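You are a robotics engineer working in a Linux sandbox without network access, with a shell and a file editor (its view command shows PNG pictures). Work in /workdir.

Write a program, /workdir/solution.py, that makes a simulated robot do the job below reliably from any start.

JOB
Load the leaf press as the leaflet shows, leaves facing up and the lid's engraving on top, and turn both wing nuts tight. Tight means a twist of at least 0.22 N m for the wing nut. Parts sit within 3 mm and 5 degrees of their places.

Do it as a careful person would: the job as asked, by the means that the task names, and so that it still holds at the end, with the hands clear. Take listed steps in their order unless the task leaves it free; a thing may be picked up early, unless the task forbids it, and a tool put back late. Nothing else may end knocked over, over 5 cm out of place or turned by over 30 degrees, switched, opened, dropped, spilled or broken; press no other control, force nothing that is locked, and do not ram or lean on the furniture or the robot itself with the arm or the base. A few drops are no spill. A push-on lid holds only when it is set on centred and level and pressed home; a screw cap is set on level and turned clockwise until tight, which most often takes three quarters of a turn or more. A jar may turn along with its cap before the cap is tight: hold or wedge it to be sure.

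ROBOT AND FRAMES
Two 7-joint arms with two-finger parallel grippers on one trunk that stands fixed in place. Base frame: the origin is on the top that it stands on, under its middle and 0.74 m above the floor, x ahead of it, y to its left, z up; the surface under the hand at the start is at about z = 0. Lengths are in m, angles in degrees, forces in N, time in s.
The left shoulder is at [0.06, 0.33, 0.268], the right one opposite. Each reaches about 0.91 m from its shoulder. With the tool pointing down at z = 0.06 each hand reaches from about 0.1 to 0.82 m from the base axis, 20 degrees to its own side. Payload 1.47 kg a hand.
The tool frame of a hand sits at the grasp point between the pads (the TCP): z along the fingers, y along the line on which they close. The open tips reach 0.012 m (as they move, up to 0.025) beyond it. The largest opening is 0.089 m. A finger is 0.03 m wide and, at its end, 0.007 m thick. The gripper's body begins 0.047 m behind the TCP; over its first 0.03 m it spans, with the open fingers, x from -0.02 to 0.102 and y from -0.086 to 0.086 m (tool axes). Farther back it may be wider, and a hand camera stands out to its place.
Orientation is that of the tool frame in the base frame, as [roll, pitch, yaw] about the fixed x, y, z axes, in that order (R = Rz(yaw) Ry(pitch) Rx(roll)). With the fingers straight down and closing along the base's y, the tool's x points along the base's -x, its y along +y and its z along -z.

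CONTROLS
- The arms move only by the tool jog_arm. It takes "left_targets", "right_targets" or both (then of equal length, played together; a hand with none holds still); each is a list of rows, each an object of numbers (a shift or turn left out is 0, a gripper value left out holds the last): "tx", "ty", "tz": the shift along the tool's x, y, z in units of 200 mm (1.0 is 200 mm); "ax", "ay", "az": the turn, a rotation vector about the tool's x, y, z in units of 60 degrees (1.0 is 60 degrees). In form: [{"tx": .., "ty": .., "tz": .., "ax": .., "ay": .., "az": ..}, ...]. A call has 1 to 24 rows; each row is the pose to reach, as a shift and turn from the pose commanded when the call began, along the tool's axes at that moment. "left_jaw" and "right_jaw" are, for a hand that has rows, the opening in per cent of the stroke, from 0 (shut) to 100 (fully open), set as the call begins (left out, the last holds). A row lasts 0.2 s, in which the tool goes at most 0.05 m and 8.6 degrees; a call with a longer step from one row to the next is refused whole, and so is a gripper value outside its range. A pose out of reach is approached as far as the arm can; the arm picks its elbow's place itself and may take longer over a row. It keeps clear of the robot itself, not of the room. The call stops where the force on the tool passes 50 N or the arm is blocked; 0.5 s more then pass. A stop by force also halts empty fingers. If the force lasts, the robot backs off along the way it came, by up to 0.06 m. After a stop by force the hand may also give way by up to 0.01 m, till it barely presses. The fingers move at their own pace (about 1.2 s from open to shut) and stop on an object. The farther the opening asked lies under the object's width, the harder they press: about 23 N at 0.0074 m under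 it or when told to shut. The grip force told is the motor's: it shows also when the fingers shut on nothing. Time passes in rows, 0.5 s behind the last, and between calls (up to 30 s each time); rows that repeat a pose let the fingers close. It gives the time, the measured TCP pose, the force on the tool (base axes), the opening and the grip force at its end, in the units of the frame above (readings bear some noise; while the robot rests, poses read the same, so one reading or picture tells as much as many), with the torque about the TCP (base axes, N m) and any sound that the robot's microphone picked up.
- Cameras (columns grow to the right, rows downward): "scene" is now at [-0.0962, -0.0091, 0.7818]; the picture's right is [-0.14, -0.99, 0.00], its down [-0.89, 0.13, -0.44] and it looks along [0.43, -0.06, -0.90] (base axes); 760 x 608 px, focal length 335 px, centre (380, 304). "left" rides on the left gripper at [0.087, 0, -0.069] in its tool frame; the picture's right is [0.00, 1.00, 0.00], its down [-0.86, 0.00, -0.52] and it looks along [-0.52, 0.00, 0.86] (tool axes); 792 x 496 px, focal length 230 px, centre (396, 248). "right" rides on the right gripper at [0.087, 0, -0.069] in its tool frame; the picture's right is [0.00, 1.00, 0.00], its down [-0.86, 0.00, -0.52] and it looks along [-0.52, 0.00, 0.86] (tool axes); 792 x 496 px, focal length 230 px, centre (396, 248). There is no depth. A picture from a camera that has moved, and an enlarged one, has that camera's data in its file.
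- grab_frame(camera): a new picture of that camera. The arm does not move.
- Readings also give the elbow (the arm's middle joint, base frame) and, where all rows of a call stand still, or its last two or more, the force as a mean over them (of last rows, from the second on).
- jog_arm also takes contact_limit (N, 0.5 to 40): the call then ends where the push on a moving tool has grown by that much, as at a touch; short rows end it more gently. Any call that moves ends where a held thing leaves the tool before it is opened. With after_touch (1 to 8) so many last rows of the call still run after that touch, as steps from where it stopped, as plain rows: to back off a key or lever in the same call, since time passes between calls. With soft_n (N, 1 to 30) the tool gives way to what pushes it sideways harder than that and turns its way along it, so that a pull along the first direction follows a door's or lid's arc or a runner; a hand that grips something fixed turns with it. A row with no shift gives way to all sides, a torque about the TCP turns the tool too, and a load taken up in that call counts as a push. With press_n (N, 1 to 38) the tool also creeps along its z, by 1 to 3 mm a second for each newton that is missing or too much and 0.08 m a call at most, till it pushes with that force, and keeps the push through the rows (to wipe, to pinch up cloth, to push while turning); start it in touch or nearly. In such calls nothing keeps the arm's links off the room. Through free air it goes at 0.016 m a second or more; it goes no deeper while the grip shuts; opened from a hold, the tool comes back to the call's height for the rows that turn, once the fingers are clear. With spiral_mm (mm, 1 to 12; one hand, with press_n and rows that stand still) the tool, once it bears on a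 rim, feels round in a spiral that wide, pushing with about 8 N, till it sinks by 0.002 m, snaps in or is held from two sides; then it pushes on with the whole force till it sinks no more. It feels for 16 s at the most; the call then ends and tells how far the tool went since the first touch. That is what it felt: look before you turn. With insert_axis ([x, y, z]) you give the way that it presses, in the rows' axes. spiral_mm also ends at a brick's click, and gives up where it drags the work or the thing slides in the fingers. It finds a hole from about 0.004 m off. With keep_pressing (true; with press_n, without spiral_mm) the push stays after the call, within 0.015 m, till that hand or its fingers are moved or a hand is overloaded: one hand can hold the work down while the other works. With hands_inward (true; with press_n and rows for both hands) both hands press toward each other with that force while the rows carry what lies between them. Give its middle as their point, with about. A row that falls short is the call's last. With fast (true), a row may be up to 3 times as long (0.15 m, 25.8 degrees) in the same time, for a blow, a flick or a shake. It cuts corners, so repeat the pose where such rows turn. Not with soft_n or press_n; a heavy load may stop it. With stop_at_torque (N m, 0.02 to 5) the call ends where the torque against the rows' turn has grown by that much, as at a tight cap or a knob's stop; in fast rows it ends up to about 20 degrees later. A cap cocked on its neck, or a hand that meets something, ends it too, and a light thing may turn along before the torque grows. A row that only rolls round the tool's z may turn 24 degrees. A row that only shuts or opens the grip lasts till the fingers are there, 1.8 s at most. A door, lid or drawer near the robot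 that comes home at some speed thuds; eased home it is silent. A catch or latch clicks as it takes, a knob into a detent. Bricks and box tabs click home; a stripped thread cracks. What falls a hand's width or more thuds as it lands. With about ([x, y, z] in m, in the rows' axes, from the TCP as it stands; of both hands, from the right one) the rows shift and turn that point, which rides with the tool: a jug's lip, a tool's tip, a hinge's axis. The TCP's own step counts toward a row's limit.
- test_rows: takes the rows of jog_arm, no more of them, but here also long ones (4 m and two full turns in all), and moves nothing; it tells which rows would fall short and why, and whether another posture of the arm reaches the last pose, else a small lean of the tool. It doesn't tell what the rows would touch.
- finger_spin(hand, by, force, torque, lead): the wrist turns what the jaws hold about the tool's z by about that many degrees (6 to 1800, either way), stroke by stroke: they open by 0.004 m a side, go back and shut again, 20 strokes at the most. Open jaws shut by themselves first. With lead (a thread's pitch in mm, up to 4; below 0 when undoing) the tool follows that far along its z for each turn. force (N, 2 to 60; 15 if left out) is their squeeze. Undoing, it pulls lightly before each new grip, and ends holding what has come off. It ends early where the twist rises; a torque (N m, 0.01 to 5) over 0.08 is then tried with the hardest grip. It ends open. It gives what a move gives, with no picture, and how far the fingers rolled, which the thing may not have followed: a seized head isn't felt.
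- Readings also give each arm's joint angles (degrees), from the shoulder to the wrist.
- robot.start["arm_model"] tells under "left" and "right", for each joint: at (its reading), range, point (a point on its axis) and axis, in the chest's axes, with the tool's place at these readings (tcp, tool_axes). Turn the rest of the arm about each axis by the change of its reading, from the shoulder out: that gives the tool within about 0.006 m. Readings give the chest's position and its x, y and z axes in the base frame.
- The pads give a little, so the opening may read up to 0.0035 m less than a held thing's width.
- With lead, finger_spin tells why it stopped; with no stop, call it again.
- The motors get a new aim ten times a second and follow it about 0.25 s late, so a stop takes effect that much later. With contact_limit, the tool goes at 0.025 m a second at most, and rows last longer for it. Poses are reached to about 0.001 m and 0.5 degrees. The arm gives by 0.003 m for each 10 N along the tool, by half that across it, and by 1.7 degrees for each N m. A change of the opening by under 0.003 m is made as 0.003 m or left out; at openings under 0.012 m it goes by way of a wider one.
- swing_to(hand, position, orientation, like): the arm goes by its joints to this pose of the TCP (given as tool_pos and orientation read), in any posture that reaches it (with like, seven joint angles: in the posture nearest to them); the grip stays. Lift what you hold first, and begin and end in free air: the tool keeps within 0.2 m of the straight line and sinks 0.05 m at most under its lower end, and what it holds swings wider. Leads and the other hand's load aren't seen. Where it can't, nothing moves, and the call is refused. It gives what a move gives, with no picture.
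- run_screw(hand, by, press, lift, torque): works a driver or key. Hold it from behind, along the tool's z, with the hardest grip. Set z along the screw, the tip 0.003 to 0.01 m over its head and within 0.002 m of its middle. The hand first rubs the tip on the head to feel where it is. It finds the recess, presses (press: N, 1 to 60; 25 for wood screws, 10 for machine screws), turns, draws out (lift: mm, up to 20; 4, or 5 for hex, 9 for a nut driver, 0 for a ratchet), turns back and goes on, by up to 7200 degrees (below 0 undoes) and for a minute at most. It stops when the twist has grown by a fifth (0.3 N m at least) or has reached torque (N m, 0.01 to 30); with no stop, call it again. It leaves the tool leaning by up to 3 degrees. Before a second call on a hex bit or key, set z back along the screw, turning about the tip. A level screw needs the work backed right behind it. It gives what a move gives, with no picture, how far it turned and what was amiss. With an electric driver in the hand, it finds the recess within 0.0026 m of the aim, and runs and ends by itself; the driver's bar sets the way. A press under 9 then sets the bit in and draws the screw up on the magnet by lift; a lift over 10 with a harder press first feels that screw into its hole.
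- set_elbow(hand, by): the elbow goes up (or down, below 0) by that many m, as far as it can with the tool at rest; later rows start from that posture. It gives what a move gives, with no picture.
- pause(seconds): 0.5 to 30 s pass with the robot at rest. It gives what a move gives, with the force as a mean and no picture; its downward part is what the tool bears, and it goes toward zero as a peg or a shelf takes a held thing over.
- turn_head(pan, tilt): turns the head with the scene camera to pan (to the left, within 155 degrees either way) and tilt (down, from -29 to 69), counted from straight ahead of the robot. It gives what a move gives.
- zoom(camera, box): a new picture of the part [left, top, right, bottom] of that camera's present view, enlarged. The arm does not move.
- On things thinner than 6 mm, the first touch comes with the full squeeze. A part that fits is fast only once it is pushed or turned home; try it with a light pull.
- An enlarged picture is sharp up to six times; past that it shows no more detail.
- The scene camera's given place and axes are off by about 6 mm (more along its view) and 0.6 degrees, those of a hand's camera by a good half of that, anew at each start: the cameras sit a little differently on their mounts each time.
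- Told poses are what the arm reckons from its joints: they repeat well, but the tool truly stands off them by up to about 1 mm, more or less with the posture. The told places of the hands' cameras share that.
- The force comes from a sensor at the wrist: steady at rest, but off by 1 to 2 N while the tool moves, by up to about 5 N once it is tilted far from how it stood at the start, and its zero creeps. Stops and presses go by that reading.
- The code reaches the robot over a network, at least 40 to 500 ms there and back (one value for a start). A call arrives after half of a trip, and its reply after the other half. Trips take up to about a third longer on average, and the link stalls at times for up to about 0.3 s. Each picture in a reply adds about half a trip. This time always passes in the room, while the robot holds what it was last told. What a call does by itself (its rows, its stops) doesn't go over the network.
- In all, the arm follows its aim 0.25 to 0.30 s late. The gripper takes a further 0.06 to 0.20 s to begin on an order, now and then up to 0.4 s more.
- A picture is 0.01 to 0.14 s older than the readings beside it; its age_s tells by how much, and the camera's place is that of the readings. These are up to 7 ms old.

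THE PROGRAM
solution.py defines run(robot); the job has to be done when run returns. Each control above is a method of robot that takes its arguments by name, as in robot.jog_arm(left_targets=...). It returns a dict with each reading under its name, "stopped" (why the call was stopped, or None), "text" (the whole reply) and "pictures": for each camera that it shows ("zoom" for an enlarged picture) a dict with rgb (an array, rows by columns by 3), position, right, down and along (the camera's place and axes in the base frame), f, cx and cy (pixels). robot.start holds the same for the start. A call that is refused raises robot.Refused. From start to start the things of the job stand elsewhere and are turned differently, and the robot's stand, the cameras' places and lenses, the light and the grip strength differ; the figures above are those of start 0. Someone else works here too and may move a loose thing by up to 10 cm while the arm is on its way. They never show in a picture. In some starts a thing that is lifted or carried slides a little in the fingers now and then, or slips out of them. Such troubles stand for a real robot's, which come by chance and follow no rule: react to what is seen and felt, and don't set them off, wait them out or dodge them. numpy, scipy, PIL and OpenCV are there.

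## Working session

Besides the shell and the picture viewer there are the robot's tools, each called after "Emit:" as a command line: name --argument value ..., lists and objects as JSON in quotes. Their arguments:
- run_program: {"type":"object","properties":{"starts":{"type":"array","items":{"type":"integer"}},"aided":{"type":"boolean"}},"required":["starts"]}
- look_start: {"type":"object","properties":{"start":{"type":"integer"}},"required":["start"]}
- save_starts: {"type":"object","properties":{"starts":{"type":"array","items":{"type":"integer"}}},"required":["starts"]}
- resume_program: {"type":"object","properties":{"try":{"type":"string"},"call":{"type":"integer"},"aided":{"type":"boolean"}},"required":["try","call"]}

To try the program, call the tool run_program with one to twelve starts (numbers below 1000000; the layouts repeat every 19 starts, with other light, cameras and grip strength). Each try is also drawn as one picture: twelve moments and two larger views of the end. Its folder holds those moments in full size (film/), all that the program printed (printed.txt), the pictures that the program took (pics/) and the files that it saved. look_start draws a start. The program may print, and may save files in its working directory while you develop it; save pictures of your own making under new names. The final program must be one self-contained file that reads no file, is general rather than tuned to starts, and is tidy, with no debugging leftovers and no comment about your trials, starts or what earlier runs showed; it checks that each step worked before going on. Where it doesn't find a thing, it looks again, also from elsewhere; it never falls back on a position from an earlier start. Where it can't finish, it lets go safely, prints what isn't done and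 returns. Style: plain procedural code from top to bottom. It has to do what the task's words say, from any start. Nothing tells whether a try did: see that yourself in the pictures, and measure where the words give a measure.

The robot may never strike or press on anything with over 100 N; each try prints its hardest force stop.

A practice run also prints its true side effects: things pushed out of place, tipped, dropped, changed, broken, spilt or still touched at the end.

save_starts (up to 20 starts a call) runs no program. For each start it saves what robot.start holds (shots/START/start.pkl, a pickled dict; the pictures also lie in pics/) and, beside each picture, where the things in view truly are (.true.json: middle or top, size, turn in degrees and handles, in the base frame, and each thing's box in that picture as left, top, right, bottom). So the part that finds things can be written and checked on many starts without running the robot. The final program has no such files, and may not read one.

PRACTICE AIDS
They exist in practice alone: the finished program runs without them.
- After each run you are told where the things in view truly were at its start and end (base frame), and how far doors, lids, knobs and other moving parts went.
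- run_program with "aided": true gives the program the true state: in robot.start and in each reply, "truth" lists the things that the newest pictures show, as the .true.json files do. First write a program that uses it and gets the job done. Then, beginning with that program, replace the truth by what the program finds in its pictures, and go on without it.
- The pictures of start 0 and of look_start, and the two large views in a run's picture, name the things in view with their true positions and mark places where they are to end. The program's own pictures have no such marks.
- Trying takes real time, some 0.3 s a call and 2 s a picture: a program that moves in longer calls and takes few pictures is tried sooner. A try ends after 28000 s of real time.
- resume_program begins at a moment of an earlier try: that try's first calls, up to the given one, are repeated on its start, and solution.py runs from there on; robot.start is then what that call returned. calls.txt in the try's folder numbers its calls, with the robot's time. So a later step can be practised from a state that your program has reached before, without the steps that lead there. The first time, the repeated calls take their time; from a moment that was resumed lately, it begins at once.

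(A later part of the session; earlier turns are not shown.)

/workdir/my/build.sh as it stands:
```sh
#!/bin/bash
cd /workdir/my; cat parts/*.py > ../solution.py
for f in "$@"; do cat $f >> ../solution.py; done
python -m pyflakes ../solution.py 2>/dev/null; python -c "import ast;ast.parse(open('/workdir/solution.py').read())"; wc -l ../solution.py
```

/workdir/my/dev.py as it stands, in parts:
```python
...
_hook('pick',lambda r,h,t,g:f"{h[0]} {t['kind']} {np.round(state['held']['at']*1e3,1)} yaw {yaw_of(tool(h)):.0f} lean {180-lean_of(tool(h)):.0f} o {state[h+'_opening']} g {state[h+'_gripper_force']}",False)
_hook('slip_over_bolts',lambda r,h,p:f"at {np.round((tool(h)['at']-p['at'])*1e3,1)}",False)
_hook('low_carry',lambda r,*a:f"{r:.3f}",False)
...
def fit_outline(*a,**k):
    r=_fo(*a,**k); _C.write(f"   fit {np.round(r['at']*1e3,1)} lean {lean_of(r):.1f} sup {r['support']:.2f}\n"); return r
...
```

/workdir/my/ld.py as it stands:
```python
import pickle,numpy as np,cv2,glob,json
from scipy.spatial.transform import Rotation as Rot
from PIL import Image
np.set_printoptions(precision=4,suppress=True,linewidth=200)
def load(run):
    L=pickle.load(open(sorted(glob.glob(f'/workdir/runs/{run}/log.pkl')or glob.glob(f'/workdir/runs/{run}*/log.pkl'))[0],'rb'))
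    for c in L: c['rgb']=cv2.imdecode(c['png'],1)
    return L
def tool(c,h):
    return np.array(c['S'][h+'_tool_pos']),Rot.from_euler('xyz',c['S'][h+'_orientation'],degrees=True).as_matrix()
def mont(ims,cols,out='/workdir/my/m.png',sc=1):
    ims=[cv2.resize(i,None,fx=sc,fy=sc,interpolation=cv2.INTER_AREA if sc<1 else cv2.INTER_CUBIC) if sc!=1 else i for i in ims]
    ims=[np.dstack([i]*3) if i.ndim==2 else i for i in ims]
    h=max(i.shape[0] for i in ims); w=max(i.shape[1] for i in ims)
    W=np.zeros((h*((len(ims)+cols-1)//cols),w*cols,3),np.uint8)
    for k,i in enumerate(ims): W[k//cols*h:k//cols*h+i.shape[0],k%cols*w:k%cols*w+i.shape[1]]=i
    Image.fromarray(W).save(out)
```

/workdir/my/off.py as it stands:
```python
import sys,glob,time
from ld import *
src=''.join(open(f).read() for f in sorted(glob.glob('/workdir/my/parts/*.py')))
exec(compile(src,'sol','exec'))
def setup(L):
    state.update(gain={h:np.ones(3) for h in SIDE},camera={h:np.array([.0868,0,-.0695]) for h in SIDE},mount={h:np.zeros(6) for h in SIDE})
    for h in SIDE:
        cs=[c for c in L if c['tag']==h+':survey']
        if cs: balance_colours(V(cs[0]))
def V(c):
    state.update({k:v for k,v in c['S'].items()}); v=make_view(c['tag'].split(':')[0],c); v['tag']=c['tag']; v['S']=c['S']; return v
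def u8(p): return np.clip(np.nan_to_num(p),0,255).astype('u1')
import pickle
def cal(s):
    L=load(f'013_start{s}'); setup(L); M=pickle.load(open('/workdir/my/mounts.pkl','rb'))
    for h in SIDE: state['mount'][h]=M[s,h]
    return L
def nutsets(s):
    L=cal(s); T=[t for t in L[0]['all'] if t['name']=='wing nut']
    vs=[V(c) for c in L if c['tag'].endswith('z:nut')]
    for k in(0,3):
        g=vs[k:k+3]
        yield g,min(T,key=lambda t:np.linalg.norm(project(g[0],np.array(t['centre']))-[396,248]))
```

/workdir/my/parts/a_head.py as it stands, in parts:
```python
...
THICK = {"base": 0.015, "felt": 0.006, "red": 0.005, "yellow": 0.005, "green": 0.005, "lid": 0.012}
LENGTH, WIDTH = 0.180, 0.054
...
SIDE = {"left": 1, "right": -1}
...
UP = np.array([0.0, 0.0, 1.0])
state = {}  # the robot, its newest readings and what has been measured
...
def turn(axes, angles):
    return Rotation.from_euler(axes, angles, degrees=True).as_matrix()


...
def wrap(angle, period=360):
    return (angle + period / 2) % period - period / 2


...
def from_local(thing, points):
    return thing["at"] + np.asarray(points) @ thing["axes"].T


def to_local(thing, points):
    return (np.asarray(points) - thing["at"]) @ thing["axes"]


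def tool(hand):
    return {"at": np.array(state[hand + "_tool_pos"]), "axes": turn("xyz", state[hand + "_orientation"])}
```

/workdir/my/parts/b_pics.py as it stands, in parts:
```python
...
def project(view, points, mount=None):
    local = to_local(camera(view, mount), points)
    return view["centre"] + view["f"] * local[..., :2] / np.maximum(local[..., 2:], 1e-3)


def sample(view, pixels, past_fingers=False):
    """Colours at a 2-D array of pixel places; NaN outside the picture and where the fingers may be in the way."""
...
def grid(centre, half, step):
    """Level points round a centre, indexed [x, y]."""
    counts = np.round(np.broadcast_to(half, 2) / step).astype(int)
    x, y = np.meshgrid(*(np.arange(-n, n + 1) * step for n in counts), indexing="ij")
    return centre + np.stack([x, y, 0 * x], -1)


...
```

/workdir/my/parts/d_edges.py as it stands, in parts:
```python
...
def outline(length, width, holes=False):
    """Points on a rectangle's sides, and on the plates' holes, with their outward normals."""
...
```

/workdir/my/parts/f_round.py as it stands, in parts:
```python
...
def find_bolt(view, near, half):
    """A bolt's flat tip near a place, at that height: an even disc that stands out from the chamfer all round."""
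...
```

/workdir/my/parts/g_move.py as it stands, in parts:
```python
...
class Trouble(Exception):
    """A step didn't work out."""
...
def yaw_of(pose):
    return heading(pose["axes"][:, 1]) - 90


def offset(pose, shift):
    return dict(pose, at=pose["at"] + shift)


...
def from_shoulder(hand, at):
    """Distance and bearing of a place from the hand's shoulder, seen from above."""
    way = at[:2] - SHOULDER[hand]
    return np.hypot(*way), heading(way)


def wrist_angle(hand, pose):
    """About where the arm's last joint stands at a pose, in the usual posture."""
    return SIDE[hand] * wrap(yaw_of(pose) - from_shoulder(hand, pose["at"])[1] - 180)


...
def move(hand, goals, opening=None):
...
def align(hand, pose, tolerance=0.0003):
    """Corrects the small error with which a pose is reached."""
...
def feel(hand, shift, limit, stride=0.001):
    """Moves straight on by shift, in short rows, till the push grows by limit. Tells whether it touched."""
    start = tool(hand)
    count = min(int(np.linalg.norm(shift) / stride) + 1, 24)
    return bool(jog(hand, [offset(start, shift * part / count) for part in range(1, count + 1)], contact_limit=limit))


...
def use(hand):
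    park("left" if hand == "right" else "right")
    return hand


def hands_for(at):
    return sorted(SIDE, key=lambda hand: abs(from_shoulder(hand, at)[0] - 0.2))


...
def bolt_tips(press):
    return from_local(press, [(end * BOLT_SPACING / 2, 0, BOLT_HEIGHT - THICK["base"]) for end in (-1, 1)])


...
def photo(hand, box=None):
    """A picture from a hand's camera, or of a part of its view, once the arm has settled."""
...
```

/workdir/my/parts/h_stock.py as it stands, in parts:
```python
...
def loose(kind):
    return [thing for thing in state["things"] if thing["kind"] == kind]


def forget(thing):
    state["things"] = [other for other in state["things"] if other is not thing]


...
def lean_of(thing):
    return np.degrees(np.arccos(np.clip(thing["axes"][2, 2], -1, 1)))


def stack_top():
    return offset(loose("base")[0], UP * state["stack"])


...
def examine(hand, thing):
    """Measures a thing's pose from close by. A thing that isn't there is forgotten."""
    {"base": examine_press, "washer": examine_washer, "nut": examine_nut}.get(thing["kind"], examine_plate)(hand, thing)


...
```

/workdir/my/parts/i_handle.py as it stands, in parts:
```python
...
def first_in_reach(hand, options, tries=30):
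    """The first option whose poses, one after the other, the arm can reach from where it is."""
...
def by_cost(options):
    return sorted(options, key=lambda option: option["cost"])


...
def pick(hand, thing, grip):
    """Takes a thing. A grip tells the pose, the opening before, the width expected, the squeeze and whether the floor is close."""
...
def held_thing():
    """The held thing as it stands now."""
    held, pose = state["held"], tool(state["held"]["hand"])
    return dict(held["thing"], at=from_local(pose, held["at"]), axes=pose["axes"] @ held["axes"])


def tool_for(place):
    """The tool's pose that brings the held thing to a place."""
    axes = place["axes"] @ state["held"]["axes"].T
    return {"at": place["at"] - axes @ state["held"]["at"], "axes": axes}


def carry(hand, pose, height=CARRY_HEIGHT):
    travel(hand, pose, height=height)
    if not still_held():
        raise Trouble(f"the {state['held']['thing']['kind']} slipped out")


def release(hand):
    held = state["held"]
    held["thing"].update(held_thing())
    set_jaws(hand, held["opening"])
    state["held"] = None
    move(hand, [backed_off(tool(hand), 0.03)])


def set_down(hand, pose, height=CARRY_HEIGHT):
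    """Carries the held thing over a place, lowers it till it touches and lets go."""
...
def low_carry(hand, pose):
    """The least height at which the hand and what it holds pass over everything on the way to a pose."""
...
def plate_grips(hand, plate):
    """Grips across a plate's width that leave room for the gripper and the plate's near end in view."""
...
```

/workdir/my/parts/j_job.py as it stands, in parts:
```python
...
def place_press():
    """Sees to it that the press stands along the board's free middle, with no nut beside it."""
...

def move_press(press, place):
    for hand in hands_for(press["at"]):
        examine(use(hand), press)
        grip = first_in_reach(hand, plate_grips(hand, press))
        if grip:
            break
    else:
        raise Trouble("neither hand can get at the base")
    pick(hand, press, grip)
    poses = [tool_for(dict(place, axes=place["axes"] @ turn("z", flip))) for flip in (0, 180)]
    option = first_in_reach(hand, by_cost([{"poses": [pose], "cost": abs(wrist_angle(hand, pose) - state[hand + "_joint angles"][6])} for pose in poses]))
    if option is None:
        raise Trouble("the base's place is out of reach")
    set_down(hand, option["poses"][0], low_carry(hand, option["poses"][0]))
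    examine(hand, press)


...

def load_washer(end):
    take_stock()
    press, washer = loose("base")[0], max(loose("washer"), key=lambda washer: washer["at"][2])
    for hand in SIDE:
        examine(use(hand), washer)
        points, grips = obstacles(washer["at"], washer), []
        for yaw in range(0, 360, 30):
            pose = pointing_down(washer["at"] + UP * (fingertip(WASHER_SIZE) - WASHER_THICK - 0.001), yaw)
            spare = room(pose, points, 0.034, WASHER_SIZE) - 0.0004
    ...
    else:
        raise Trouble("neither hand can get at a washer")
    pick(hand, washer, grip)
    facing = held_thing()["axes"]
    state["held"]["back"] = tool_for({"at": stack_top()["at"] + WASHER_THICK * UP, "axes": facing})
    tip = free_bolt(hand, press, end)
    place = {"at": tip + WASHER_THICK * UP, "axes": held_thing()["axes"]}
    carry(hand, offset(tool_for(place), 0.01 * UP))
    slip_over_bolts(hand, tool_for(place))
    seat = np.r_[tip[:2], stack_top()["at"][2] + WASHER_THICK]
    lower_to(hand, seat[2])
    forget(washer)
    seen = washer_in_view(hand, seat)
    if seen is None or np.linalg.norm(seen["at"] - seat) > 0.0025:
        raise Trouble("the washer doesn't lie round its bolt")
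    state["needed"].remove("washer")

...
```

View /workdir/my/m.png

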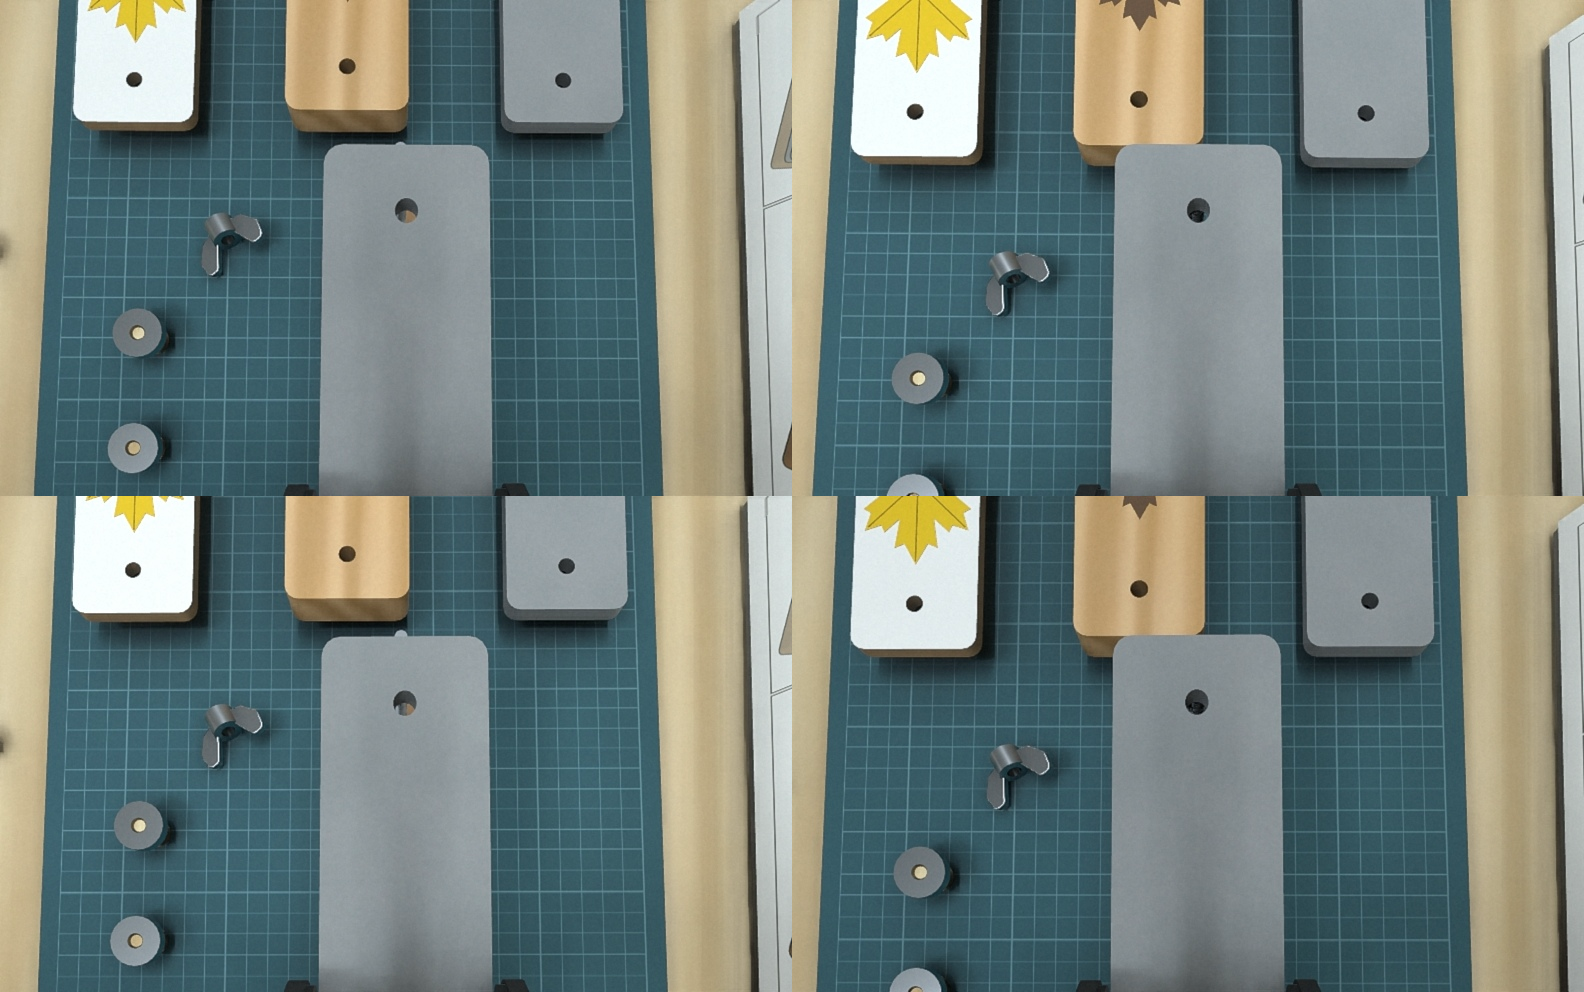

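```bash
cd /workdir/my; cat > off2.py <<'E'
from off import *
def VV(c):
    h=c['tag'].split(':')[0]
    state.setdefault('gain',{}); state.setdefault('mount',{}); state.setdefault('camera',{})
    state['gain'][h]=c['gain']; state['mount'][h]=c['mount']; state['camera'][h]=c['camera']; state['table_warmth']=c['tw']
    return V(c)
def at_call(L,n): return [c for c in L if c['call']==n][0]
E
cat > t7.py <<'E'
from off2 import *
L=load('015_start0')
ims=[]
for n,cen in((193,(0.350,-0.140,0.087)),(198,(0.349,-0.117,0.079)),(254,(0.349,-0.141,0.0865))):
    v=VV(at_call(L,n))
    pts=grid(np.array(cen),(0.04,0.1),0.0002)
    p=np.nan_to_num(sample(v,project(v,pts),True))
    ims.append(u8(p))
    g=np.log(p[...,0]+5)-np.log(p[...,2]+5)
    for y in(0.0,0.02,0.04,0.06,0.075):
        col=gaussian_filter1d(p[:,500+int(y/0.0002)],1.5,0,order=1); e=np.linalg.norm(col,axis=1)
        a=e[40:110].argmax()+40; b=e[290:360].argmax()+290
        print(n,y,(b-a)*0.2,(a+b)/2*0.2-40)
mont(ims,1)
E
python t7.py
```

```text
193 0.0 49.2 -0.3999999999999986
193 0.02 49.0 -0.6999999999999957
193 0.04 49.0 -0.8999999999999986
193 0.06 49.2 -1.1999999999999957
193 0.075 49.400000000000006 -1.2999999999999972
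198 0.0 49.400000000000006 -0.5
198 0.02 49.400000000000006 -0.6999999999999957
198 0.04 49.2 -1.0
198 0.06 49.400000000000006 -1.2999999999999972
198 0.075 49.400000000000006 -1.5
254 0.0 49.0 0.10000000000000142
254 0.02 49.0 -0.09999999999999432
254 0.04 48.800000000000004 -0.3999999999999986
254 0.06 48.800000000000004 -0.5999999999999943
254 0.075 49.0 -0.8999999999999986
```

View /workdir/my/m.png

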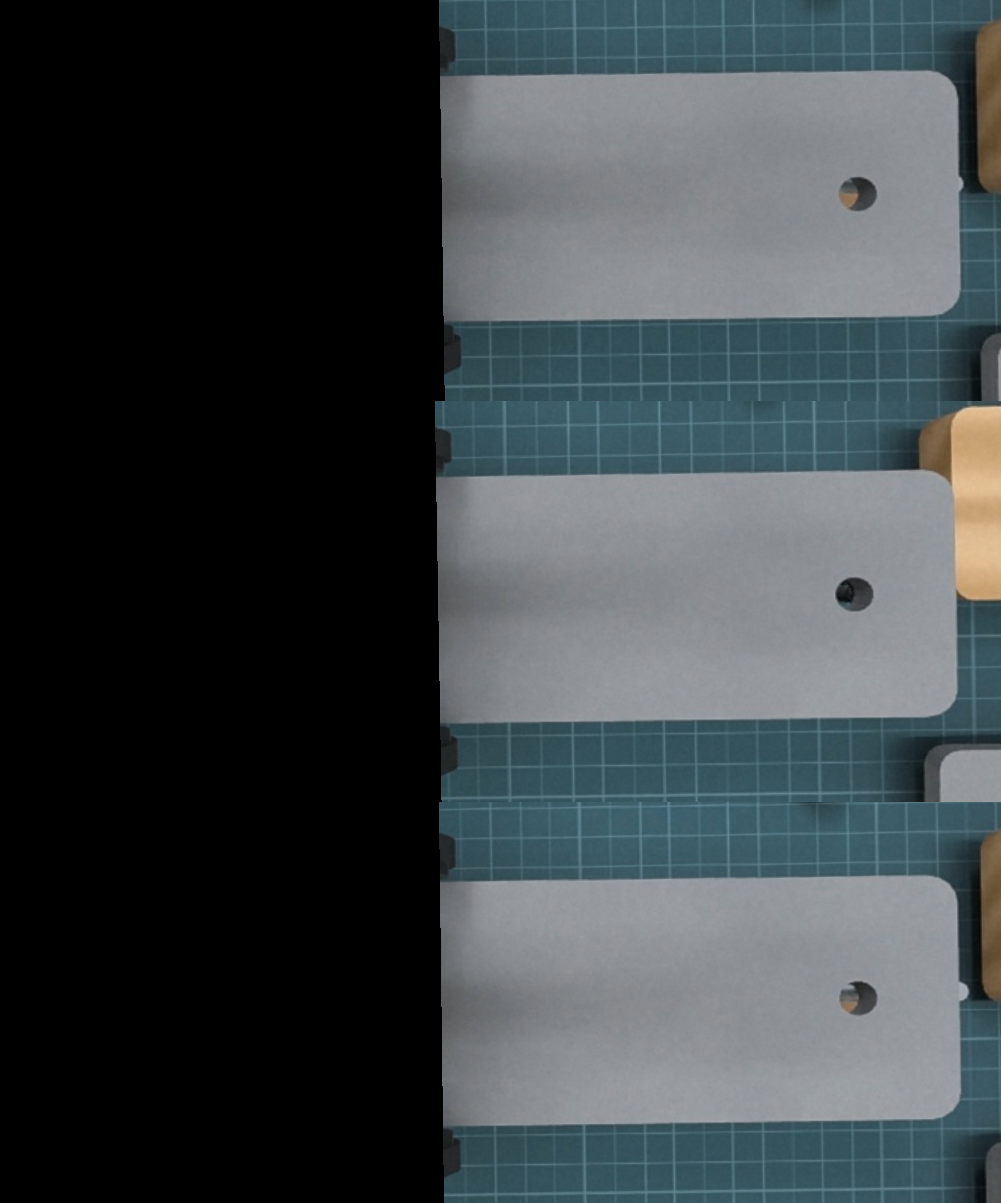

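```bash
cd /workdir/my; tail -2 ../runs/015_start0/trace.txt; python - <<'E'
import re
def sub(f,a,b):
    s=open(f).read(); assert s.count(a)==1,(f,a,s.count(a)); open(f,'w').write(s.replace(a,b))
J='parts/j_job.py'
s=open(J).read()
i=s.index('def move_press('); j=s.index('def load_washer(')
new='''def take_plate(plate):
    """Picks up a plate, upright if either hand can, and tells which hand has it."""
    for most_cost in (1.8, np.inf):
        for hand in hands_for(plate["at"]):
            if from_shoulder(hand, plate["at"])[0] < 0.76:
                examine(use(hand), plate)
                grip = first_in_reach(hand, [grip for grip in plate_grips(hand, plate) if grip["cost"] < most_cost], 50)
                if grip:
                    return hand, grip
    raise Trouble(f"neither hand can get at the {plate['kind']}")


def move_press(press, place):
    hand, grip = take_plate(press)
    pick(hand, press, grip)
    poses = [tool_for(dict(place, axes=place["axes"] @ turn("z", flip))) for flip in (0, 180)]
    option = first_in_reach(hand, by_cost([{"poses": [pose], "cost": abs(wrist_angle(hand, pose) - state[hand + "_joint angles"][6])} for pose in poses]))
    if option is None:
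        raise Trouble("the base's place is out of reach")
    set_down(hand, option["poses"][0], low_carry(hand, option["poses"][0]))
    examine(hand, press)


def measure_held_plate(hand):
    """Finds how the plate sits in the fingers from its edges and its near hole, and returns the picture."""
    width, height = 2 * state["lens"][hand][2]
    view = photo(hand, (0.21 * width, 0, 0.79 * width, 0.58 * height))
    shape, plate = outline(LENGTH, WIDTH, holes=True), held_thing()
    if plate["kind"] == "felt":
        shape[:, 1] *= (state[hand + "_opening"] + 0.0005) / WIDTH  # the squeeze narrows it all along
    shape = shape[to_local(tool(hand), from_local(plate, shape[:, :3]))[:, 0] > 0.025]
    plate = fit_outline([view], plate, shape, (0.007, 0.004, 0.002, 0.0008), (0.006, 0.006, 0.002, 0.05, 0.05, 0.05))
    ends = fit_outline([view], plate, shape[shape[:, 3] != 0], (0.0008,), np.full(6, 1e-7))
    if min(plate["support"], ends["support"]) < 0.35:
        raise Trouble(f"the {plate['kind']} doesn't sit in the fingers as it should")
    state["held"].update(at=to_local(tool(hand), plate["at"]), axes=tool(hand)["axes"].T @ plate["axes"])
    return view


def search_pattern(pose):
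    """The pose itself, then poses a little beside it."""
    shifts = sorted(((x, y) for x in range(-3, 4) for y in range(-1, 2)), key=lambda shift: np.hypot(shift[0], 1.2 * shift[1]))
    return [offset(pose, turn("z", yaw_of(pose)) @ [0.001 * x, 0.001 * y, 0]) for x, y in shifts[:17]]


def slip_over_bolts(hand, place):
    """From the place at which the held thing would rest on the bolts' tips, feels its way down past them."""
    for trial in search_pattern(place):
        start = offset(tool_for(trial), 0.003 * UP)
        carry(hand, start, 0)
        align(hand, start)
        feel(hand, -0.012 * UP, 3)
        if held_thing()["kind"] in THICK:
            measure_held_plate(hand)
        thing = held_thing()
        if thing["at"][2] < place["at"][2] - 0.0045 and lean_of(thing) < 2.5:
            return
        move(hand, [offset(tool(hand), UP * (place["at"][2] + 0.004 + 0.0015 * lean_of(thing) - thing["at"][2]))])
    raise Trouble(f"the {state['held']['thing']['kind']} doesn't go over the bolts")


def lower_to(hand, height):
    """Lowers the held thing along the bolts till it lies with its top at a height."""
    drop = held_thing()["at"][2] - height
    if drop > 0.008:
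        feel(hand, UP * (0.005 - drop), 8, 0.003)
    feel(hand, UP * (height - 0.001 - held_thing()["at"][2]), 3)
    if held_thing()["at"][2] > height + 0.005:
        raise Trouble(f"the {state['held']['thing']['kind']} sticks on the bolts")
    release(hand)


def load_layer(kind):
    place_press()
    press = loose("base")[0]
    plate = min(loose(kind), key=lambda plate: plate["at"][1])
    hand, grip = take_plate(plate)
    if press.get("seen_by") != hand:
        examine(hand, press)
    pick(hand, plate, grip)
    press["seen_by"] = None
    tips = bolt_tips(press)
    places = [{"at": tips.mean(0) + THICK[kind] * UP, "axes": press["axes"] @ turn("z", flip)} for flip in (0, 180)]
    place = min(places, key=lambda place: abs(wrap(yaw_of(tool_for(place)) - 90 * SIDE[hand])))
    ahead = -turn("z", yaw_of(tool_for(place)))[:, 0]
    near = max(tips, key=lambda tip: tip @ ahead)
    sight = near - from_local(tool_for(place), state["camera"][hand])
    hidden = (0.008 + THICK[kind]) * max(sight @ ahead / -sight[2] + 0.3, 0)
    carry(hand, offset(tool_for(place), 0.008 * UP - (0.028 + hidden) * ahead))
    seen = find_bolt(measure_held_plate(hand), near, 0.003)
    if seen is None:
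        raise Trouble("the press isn't where it was")
    slip_over_bolts(hand, offset(place, seen - near))
    lower_to(hand, stack_top()["at"][2] + THICK[kind])
    forget(plate)
    below = state["top"], state["stack"]
    state.update(top=kind, stack=state["stack"] + THICK[kind])
    try:
        examine(hand, press)
    except Trouble:
        state["top"], state["stack"] = below
        raise
    state["needed"].remove(kind)


'''
open(J,'w').write(s[:i]+new+s[j:])
sub(J,'slip_over_bolts(hand, tool_for(place))','slip_over_bolts(hand, place)')
sub(J,'def take_plate(plate):\n    """Picks up a plate, upright if either hand can, and tells which hand has it."""','def plan_plate_pick(plate):\n    """Looks at a plate and returns a hand and a grip for it, an upright one if either hand has one."""')
s=open(J).read().replace('take_plate(','plan_plate_pick('); open(J,'w').write(s)
sub('parts/g_move.py','''    return sorted(SIDE, key=lambda hand: abs(from_shoulder(hand, at)[0] - 0.2))''','''    """The hands that may reach a place, the better one first. Close to its shoulder an arm is cramped."""
    distance = {hand: from_shoulder(hand, at)[0] for hand in SIDE}
    hands = sorted(SIDE, key=lambda hand: distance[hand] if distance[hand] > 0.2 else 0.7)
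    return hands[:1] + [hand for hand in hands[1:] if distance[hand] < 0.76]''')
sub(J,'''            if from_shoulder(hand, plate["at"])[0] < 0.76:
                examine(use(hand), plate)
                grip = first_in_reach(hand, [grip for grip in plate_grips(hand, plate) if grip["cost"] < most_cost], 50)
                if grip:
                    return hand, grip
''','''            examine(use(hand), plate)
            grip = first_in_reach(hand, [grip for grip in plate_grips(hand, plate) if grip["cost"] < most_cost], 50)
            if grip:
                return hand, grip
''')
sub('dev.py','''f"at {np.round((tool(h)['at']-p['at'])*1e3,1)}"''','''f"at {np.round((held_thing()['at']-p['at'])*1e3,1)}"''')
E
./build.sh dev.py
```

```text
 593  648.9 > recover
 605  674.4 END real 1870 cpu 19
1583 ../solution.py
```

Emit:
run_program --starts '[0]' --aided true

```text
start 0: the program ran to its end; ended at 315 s after 253 calls; force stops 0; side effects: none; picture: runs/016_start0/film.png
truly, at the start (base frame, m): press base middle [0.406, -0.109, 0.041], turned 90.0 degrees; felt pad middle [0.421, 0.1, 0.024], turned -89.0 degrees; red leaf blotter middle [0.327, -0.325, 0.024], turned -89.0 degrees; yellow leaf blotter middle [0.225, 0.098, 0.024], turned -89.0 degrees; green leaf blotter middle [0.425, -0.324, 0.024], turned -89.0 degrees; felt pad middle [0.229, -0.326, 0.024], turned -89.0 degrees; press lid middle [0.323, 0.099, 0.027], turned -89.0 degrees; steel washer middle [0.23, -0.088, 0.02], turned -89.0 degrees; steel washer middle [0.231, -0.14, 0.02], turned -89.0 degrees; wing nut middle [0.345, -0.117, 0.016], turned -36.0 degrees; wing nut middle [0.128, -0.04, 0.007], turned 7.0 degrees; leaf press leaflet middle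 [0.618, -0.121, 0.133], turned -91.0 degrees; teal project board middle [0.325, -0.113, 0.011], turned -89.0 degrees; letter n block middle [0.4, 0.268, 0.021], turned -84.0 degrees; letter y block middle [0.325, 0.268, 0.021], turned -84.0 degrees; letter o block middle [0.4, 0.33, 0.021], turned -95.0 degrees
truly, at the end (base frame, m): press base middle [0.347, -0.111, 0.041], turned 90.0 degrees; felt pad middle [0.421, 0.1, 0.024], turned -89.0 degrees; red leaf blotter middle [0.327, -0.325, 0.024], turned -89.0 degrees; yellow leaf blotter middle [0.225, 0.098, 0.024], turned -89.0 degrees; green leaf blotter middle [0.425, -0.324, 0.024], turned -89.0 degrees; felt pad middle [0.229, -0.326, 0.024], turned -89.0 degrees; press lid middle [0.323, 0.099, 0.027], turned -89.0 degrees; steel washer middle [0.23, -0.088, 0.02], turned -89.0 degrees; steel washer middle [0.231, -0.14, 0.02], turned -89.0 degrees; wing nut middle [0.267, -0.041, 0.019], turned -60.0 degrees; wing nut middle [0.128, -0.04, 0.007], turned 7.0 degrees; teal project board middle [0.325, -0.113, 0.011], turned -89.0 degrees; laundry tub middle [0.282, -0.87, 0.043], turned -90.0 degrees; leaf press leaflet middle [0.618, -0.121, 0.133], turned -91.0 degrees
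Trying again: the right arm fell short.
Trying again: the felt has moved.
Trying again: the felt has moved.
Trying again: the felt has moved.
Trying again: the felt has moved.
Trying again: the felt has moved.
Stopped: the felt has moved. Not done: lay layer 1 (felt); lay layer 2 (red); lay layer 3 (yellow); lay layer 4 (green); lay layer 5 (felt); lay layer 6 (lid); lay the right washer; lay the left washer; screw on the right wing nut; screw on the left wing nut; check that the right wing nut is still tight.
Couldn't get a hand clear: the left arm fell short.
```

```bash
cd /workdir; tail -n +22 runs/016_start0/trace.txt | cut -c1-200; sed -n 100,175p runs/016_start0/calls2.txt | cut -c1-220
```

```text
 100  134.3   = fit_nut score 171 nut [ 344.4 -117.3   16.4] yaw -34.3 lean 83.4 | err [-0.6 -0.3] yaw 1.7 tilt 90 z [0.009, 0.023]
 100  134.3   = examine r nut [ 344.4 -117.3   16.5] yaw -34.3 lean 83.4 | err [-0.6 -0.3] yaw 1.7 tilt 90 z [0.009, 0.023]
 100  134.3   > move_nut nut
 109  151.3     = pick r nut [ 2.1  0.  21.8] yaw -124 lean 2 o 0.0133 g 22.6
 110  151.3     = low_carry 0.054
 111  152.7     !! move_nut the right arm fell short
 111  152.7 > recover
 120  167.5 > load_layer felt
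 132  178.3   = fit_nut score 76 nut [ 356.8 -105.9   19.5] yaw -152.0 lean 18.6 | err [-0.2  0.1] yaw 2.0 tilt 0 z [0.009, 0.028]
 132  178.3   = examine r nut [ 356.8 -105.9   19.8] yaw -152.0 lean 18.6 | err [-0.2  0.1] yaw 2.0 tilt 0 z [0.009, 0.028]
 132  178.3   > move_nut nut
 143  198.2     = pick r nut [ 6.2 -0.  14.4] yaw -152 lean 0 o 0.0135 g 22.6
 144  198.2     = low_carry 0.054
 151  210.8   > move_press base base
 157  218.3     = find_bolt [ 0.   -0.24] s 0.84
 158  218.3     = find_bolt [0.   0.24] s 0.69
 158  218.3     = examine r base [ 406.  -109.3   24. ] yaw 89.6 lean 0.0 | err [-0.  -0.3] yaw -0.4 tilt 0 z [0.009, 0.073]
 165  231.2     = pick r base [-0.3  0.  10.2] yaw -90 lean 0 o 0.0541 g 17.4
 166  231.2     = low_carry 0.039
 179  247.1     = find_bolt [ 0.12 -0.24] s 0.88
 180  247.1     = find_bolt [0.   0.36] s 0.72
 180  247.1     = examine r base [ 346.7 -111.4   24. ] yaw 90.4 lean 0.0 | err [-0.3 -0.4] yaw 0.4 tilt 0 z [0.009, 0.073]
 192  263.9   = examine l felt [ 229.1 -325.6   27. ] yaw 89.9 lean 0.0 | err [0.1 0.4] yaw -1.1 tilt 0 z [0.021, 0.027]
 198  268.9   = find_bolt [0. 0.] s 0.63
 199  268.9   = find_bolt [0.   0.24] s 0.59
 199  268.9   = examine l base [ 346.6 -111.2   24. ] yaw 89.7 lean 0.0 | err [-0.4 -0.2] yaw -0.3 tilt 0 z [0.009, 0.073]
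 202  273.9   !! pick the felt has moved
 202  273.9 > recover
 202  273.9 > load_layer felt
 208  277.9   = examine l felt [ 228.5 -326.3   27. ] yaw 89.8 lean 0.0 | err [-0.5 -0.3] yaw -1.2 tilt 0 z [0.021, 0.027]
 212  281.8   !! pick the felt has moved
 212  281.8 > recover
 212  281.8 > load_layer felt
 218  285.8   = examine l felt [ 228.4 -326.5   27. ] yaw 89.9 lean 0.0 | err [-0.6 -0.5] yaw -1.1 tilt 0 z [0.021, 0.027]
 222  289.8   !! pick the felt has moved
 222  289.8 > recover
 222  289.8 > load_layer felt
 228  293.8   = examine l felt [ 228.2 -326.4   27. ] yaw 89.9 lean 0.0 | err [-0.8 -0.4] yaw -1.1 tilt 0 z [0.021, 0.027]
 232  297.8   !! pick the felt has moved
 232  297.8 > recover
 232  297.8 > load_layer felt
 238  301.8   = examine l felt [ 228.1 -326.3   27. ] yaw 89.9 lean 0.0 | err [-0.9 -0.3] yaw -1.1 tilt 0 z [0.021, 0.027]
 242  305.8   !! pick the felt has moved
 242  305.8 > recover
 242  305.8 > load_layer felt
 248  309.8   = examine l felt [ 228.3 -326.6   27. ] yaw 89.8 lean 0.0 | err [-0.7 -0.6] yaw -1.2 tilt 0 z [0.021, 0.027]
 252  313.7   !! pick the felt has moved
 252  313.7 > recover
 253  314.9 END real 724 cpu 14
131 178.3 pause left n0 {} [299.9, 420.7, 339.7] [-179.8, 0.0, -89.9] F[-0.1, 0.3, 0.0] T0.01 o0.0889 g0.1 J[-18, -44, -2, 135, -1, 89, -109]  
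133 test right every row is in reach
134 180.7 jog_arm right n5 {'right_jaw': 27.2106754630801} [351.0, -108.5, 130.7] [-179.9, 0.2, 27.9] F[-0.1, 0.0, 0.3] T0.01 o0.0239 g0.0 J[-36, -34, 71, 144, 40, 56, -21]  
135 185.0 jog_arm right n3 {'contact_limit': 6} [351.9, -109.1, 39.4] [179.8, 0.0, 27.9] F[0.1, 0.3, 0.3] T0.0 o0.0239 g0.1 J[-58, -26, 100, 147, 46, 37, -24]  
136 186.6 jog_arm right n5 {} [352.2, -108.3, 41.0] [179.8, -0.1, 27.9] F[0.0, 0.1, 0.1] T0.0 o0.0239 g0.1 J[-57, -26, 100, 147, 46, 37, -24]  
137 188.3 jog_arm right n5 {} [351.0, -109.0, 40.6] [-179.9, 0.0, 28.2] F[0.1, 0.0, 0.3] T0.0 o0.0239 g0.0 J[-57, -26, 99, 148, 46, 37, -24]  
138 189.9 jog_arm right n5 {} [350.9, -109.0, 40.6] [-179.9, 0.0, 28.2] F[0.0, -0.3, 0.4] T0.0 o0.0239 g0.1 J[-57, -26, 99, 148, 46, 37, -24]  
139 191.5 jog_arm right n5 {} [352.0, -108.3, 40.3] [-179.9, 0.0, 27.7] F[0.0, 0.0, 0.2] T0.0 o0.0239 g0.1 J[-58, -26, 100, 147, 46, 37, -24]  
140 193.2 jog_arm right n5 {} [351.9, -109.2, 40.5] [-179.9, 0.0, 28.2] F[0.0, -0.1, 0.3] T0.01 o0.0239 g0.1 J[-58, -26, 100, 147, 46, 37, -24]  
141 195.6 jog_arm right n9 {'contact_limit': 3} [351.6, -109.1, 34.2] [-179.9, 0.0, 28.2] F[-0.5, 0.1, 0.4] T0.01 o0.0237 g0.1 J[-60, -26, 102, 147, 47, 36, -25] stopped in row 9 (right hand): the force on the tool chang
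142 196.8 jog_arm right n3 {} [351.6, -109.1, 34.2] [-179.9, 0.0, 28.2] F[0.1, -0.1, 0.8] T0.01 o0.0239 g0.1 J[-60, -26, 102, 147, 47, 36, -25]  
143 198.2 jog_arm right n1 {'right_jaw': 0.0} [351.6, -109.2, 34.2] [-179.9, 0.0, 28.2] F[0.1, 0.2, 0.2] T0.01 o0.0135 g22.6 J[-60, -26, 102, 147, 47, 36, -25]  
144 test right every row is in reach
145 199.7 jog_arm right n3 {} [351.4, -109.3, 54.6] [-179.9, 0.0, 28.2] F[-0.3, 0.2, 0.3] T0.0 o0.0135 g22.8 J[-52, -26, 93, 148, 43, 39, -23]  
146 203.3 jog_arm right n15 {} [262.9, -36.2, 53.7] [-180.0, -0.3, -57.7] F[-0.2, 0.0, 0.1] T0.01 o0.0135 g23.0 J[-32, -48, 90, 146, 64, 56, 68]  
147 204.4 jog_arm right n1 {'contact_limit': 6} [263.0, -37.5, 42.2] [-179.8, 0.1, -58.2] F[0.1, 0.1, 0.1] T0.0 o0.0135 g22.8 J[-33, -48, 93, 147, 66, 54, 67]  
148 207.3 jog_arm right n15 {'contact_limit': 3} [263.0, -36.0, 34.1] [-179.8, 0.0, -58.1] F[-0.1, 0.2, 0.3] T0.02 o0.0135 g23.4 J[-35, -48, 95, 147, 67, 53, 66] stopped in row 11 (right hand): the force on the tool chan
149 208.3 jog_arm right n2 {} [262.9, -36.1, 34.1] [-179.8, 0.0, -58.1] F[0.0, 0.0, 0.3] T0.0 o0.0135 g22.7 J[-35, -48, 95, 147, 67, 53, 66]  
150 209.6 jog_arm right n1 {'right_jaw': 27.2106754630801} [263.0, -36.1, 34.1] [-179.8, 0.0, -57.6] F[0.0, 0.0, 0.0] T0.01 o0.0237 g0.1 J[-35, -48, 95, 147, 67, 53, 66]  
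151 210.8 jog_arm right n3 {} [263.0, -36.5, 64.1] [-179.8, 0.0, -57.6] F[0.0, 0.2, 0.1] T0.01 o0.0237 g0.0 J[-30, -48, 88, 147, 62, 57, 69]  
152 test right every row is in reach
153 212.4 jog_arm right n4 {} [263.9, -37.1, 130.9] [-179.8, 0.0, -57.6] F[0.0, -0.1, 0.1] T-0.01 o0.0237 g0.1 J[-23, -50, 73, 144, 53, 67, 72]  
154 216.9 jog_arm right n19 {} [378.9, -136.1, 183.6] [-179.8, 0.0, 44.8] F[-0.4, 0.0, 0.1] T0.0 o0.0237 g0.0 J[-19, -23, 48, 140, 20, 58, -30]  
155 218.3 pause left n0 {} [300.0, 420.5, 339.7] [-179.8, 0.0, -89.9] F[0.0, 0.6, 0.2] T0.01 o0.0889 g0.2 J[-18, -44, -2, 135, -1, 89, -109]  
   fit [ 406.  -109.2   24.3] lean 0.3 sup 0.98
   fit [ 406.  -109.3   24. ] lean 0.0 sup 0.97
159 test right every row is in reach
160 222.2 jog_arm right n12 {'right_jaw': 76.40449438202248} [406.0, -109.2, 129.9] [179.8, 0.2, 89.8] F[-0.1, -0.2, 0.3] T0.01 o0.0681 g0.2 J[-16, -4, 48, 138, 4, 45, -60]  
161 223.5 pause left n0 {} [300.0, 420.6, 339.7] [-179.8, 0.0, -89.9] F[-0.2, 0.5, 0.2] T0.01 o0.0889 g0.1 J[-18, -44, -2, 135, -1, 89, -109]  
   fit [ 405.3 -109.    24.7] lean 0.2 sup 0.75
163 227.9 jog_arm right n3 {'contact_limit': 6} [405.7, -109.3, 40.1] [-179.9, 0.0, 89.6] F[0.0, 0.2, 0.3] T0.0 o0.0681 g0.1 J[-15, 14, 46, 141, -19, 31, -43]  
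164 230.0 jog_arm right n7 {'contact_limit': 3} [405.8, -109.0, 34.2] [-179.9, 0.0, 89.6] F[0.0, 0.0, 0.2] T0.01 o0.0681 g0.1 J[-14, 15, 44, 141, -21, 30, -42]  
165 231.2 jog_arm right n1 {'right_jaw': 58.426966292134836} [405.8, -109.0, 34.2] [-179.9, 0.0, 89.6] F[0.2, 0.0, 0.5] T-0.05 o0.0541 g17.4 J[-14, 15, 44, 141, -21, 30, -42]  
166 test right every row is in reach
167 232.5 jog_arm right n3 {} [405.1, -109.1, 41.3] [-179.9, 0.0, 89.6] F[-0.1, 0.2, -1.0] T0.01 o0.0541 g17.4 J[-15, 14, 46, 141, -19, 31, -43]  
168 234.2 jog_arm right n5 {} [347.8, -110.6, 42.9] [-179.8, 0.0, 90.4] F[-0.3, -0.2, -1.4] T0.01 o0.0541 g17.6 J[-17, 3, 54, 151, -5, 27, -50]  
169 235.0 jog_arm right n1 {'contact_limit': 6} [346.6, -110.5, 42.4] [-179.9, 0.0, 90.4] F[0.0, 0.0, -1.4] T0.02 o0.0541 g17.5 J[-17, 3, 54, 151, -5, 27, -50]  
170 237.8 jog_arm right n15 {'contact_limit': 3} [346.7, -110.9, 34.2] [-179.9, 0.0, 90.5] F[0.0, -0.3, -0.6] T0.0 o0.0541 g18.1 J[-16, 5, 52, 151, -10, 26, -46] stopped in row 11 (right hand): the force on the tool chan
171 238.8 jog_arm right n2 {} [346.6, -111.3, 34.8] [-179.8, 0.0, 90.4] F[-0.1, 0.2, -1.2] T0.02 o0.0541 g16.9 J[-17, 5, 52, 151, -9, 26, -46]  
172 240.3 jog_arm right n1 {'right_jaw': 76.40449438202248} [346.7, -111.2, 34.8] [-179.9, 0.0, 90.4] F[-0.1, -0.2, 0.1] T0.01 o0.0676 g0.1 J[-16, 5, 52, 151, -9, 26, -46]  
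173 241.5 jog_arm right n3 {} [347.0, -110.9, 64.6] [-179.9, 0.0, 90.4] F[-0.2, 0.1, 0.3] T0.01 o0.0676 g0.1 J[-17, -4, 55, 151, 7, 32, -58]  
174 test right every row is in reach
175 243.1 jog_arm right n4 {} [346.8, -110.6, 130.1] [-179.9, 0.0, 90.4] F[0.0, 0.3, 0.4] T0.01 o0.0676 g0.1 J[-11, -18, 48, 147, 19, 47, -68]  
176 245.7 jog_arm right n10 {} [320.6, -138.8, 184.7] [-179.7, -0.2, 45.1] F[0.3, 0.2, 0.0] T0.01 o0.0676 g0.0 J[-14, -38, 46, 148, 30, 64, -34]  
177 247.1 pause left n0 {} [300.0, 420.6, 339.7] [-179.8, 0.0, -89.9] F[-0.3, 0.5, 0.4] T0.01 o0.0889 g0.0 J[-18, -44, -2, 135, -1, 89, -109]  
   fit [ 346.7 -111.2   24.1] lean 0.6 sup 0.98
   fit [ 346.7 -111.5   24. ] lean 0.0 sup 0.97
181 249.2 jog_arm right n3 {} [320.3, -139.0, 200.1] [-179.7, -0.2, 45.1] F[0.0, 0.5, 0.3] T0.01 o0.0676 g0.0 J[-14, -39, 44, 146, 29, 67, -34]  
182 252.8 jog_arm right n15 {} [299.9, -579.1, 341.2] [179.9, 0.4, 89.9] F[-0.1, -0.1, 0.1] T0.01 o0.0676 g0.2 J[-20, -28, -20, 123, -9, 83, -126]  
183 254.1 swing_to right n0 {} [300.2, -580.3, 339.7] [180.0, 0.2, 89.9] F[-0.4, 0.3, 0.3] T0.01 o0.0676 g0.1 J[-43, -26, -2, 123, -1, 82, -135]  
184 test left left hand would fall short: row 6, 7 (row 6: the arm would meet the other arm; short by 0.044 m and 0.0 degrees; no clear posture reaches the last pose from here)
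185 test left left hand would fall short: row 6, 7 (row 6: the arm would meet the other arm; short by 0.028 m and 1.0 degrees; no clear posture reaches the last pose from here; it does with the tool turned by [-15.
186 test left left hand would fall short: row 6, 7 (row 6: the arm would meet the other arm; short by 0.004 m and 0.0 degrees; no clear posture reaches the last pose from here; it does with the tool turned by [-14.
187 test left left hand would fall short: row 7, 8 (row 7: the arm would meet the other arm; short by 0.04 m and 2.0 degrees; no clear posture reaches the last pose from here; it does with the tool turned by [-8.0,
188 test left every row is in reach
189 258.6 jog_arm left n17 {} [474.8, 67.5, 250.7] [180.0, 0.0, -123.8] F[-0.5, -0.5, 0.2] T0.0 o0.0889 g0.1 J[7, 4, 26, 109, -2, 68, -90]  
190 262.5 jog_arm left n16 {} [258.8, -308.7, 183.8] [179.9, -0.1, -150.1] F[-0.3, 0.2, 0.5] T0.0 o0.0889 g0.0 J[54, 49, 35, 59, -26, 79, -66]  
191 263.9 pause left n0 {} [258.8, -308.7, 183.8] [179.9, -0.1, -150.1] F[-0.3, 0.1, 0.5] T0.0 o0.0889 g0.0 J[54, 49, 35, 59, -26, 79, -66]  
   fit [ 229.  -325.5   26.7] lean 0.4 sup 1.00
   fit [ 229.1 -325.6   27. ] lean 0.0 sup 0.94
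193 test left every row is in reach
194 test left every row is in reach
195 267.5 jog_arm left n12 {} [345.2, -74.7, 185.1] [-179.9, -0.2, -90.2] F[-0.4, 0.3, 0.5] T0.01 o0.0889 g0.1 J[26, 8, 30, 116, -5, 57, -32]  
196 268.9 pause left n0 {} [345.2, -74.7, 185.0] [-179.9, -0.2, -90.2] F[-0.5, 0.2, 0.7] T0.0 o0.0889 g0.0 J[26, 8, 30, 116, -5, 57, -32]  
   fit [ 346.6 -111.3   23.8] lean 0.5 sup 0.99
   fit [ 346.6 -111.3   24. ] lean 0.0 sup 0.99
200 272.5 jog_arm left n11 {'left_jaw': 76.40449438202248} [229.8, -326.0, 129.6] [179.9, 0.0, -90.2] F[-0.1, 0.1, 0.7] T0.01 o0.0681 g0.0 J[60, 51, 27, 61, -22, 72, -5]  
201 273.9 pause left n0 {} [229.8, -326.0, 129.2] [179.9, 0.0, -90.2] F[-0.2, 0.0, 0.4] T0.0 o0.0681 g0.1 J[60, 51, 27, 61, -22, 72, -5]  
   fit [ 229.1 -330.4   27.1] lean 0.1 sup 0.76
203 test left left hand would fall short: row 1, 2 (row 1: the arm would meet the other arm; short by 0.023 m and 0.0 degrees; no clear posture reaches the last pose from here; it does with the tool turned by [-21.
204 test left left hand would fall short: row 1, 2 (row 1: the arm would meet the other arm; short by 0.014 m and 6.0 degrees; no clear posture reaches the last pose from here; it does with the tool turned by [-8.0
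205 test left every row is in reach
206 276.5 jog_arm left n7 {} [246.1, -292.9, 188.5] [-179.8, 0.0, -119.7] F[-0.5, 0.4, 0.7] T0.0 o0.0681 g0.1 J[53, 43, 34, 68, -23, 75, -35]  
207 277.9 pause left n0 {} [246.2, -293.0, 188.5] [-179.8, 0.0, -119.7] F[-0.4, 0.3, 0.5] T0.0 o0.0681 g0.1 J[53, 43, 34, 68, -23, 75, -35]  
   fit [ 228.7 -326.7   28.6] lean 0.2 sup 1.00
   fit [ 228.5 -326.3   27. ] lean 0.0 sup 0.63
```

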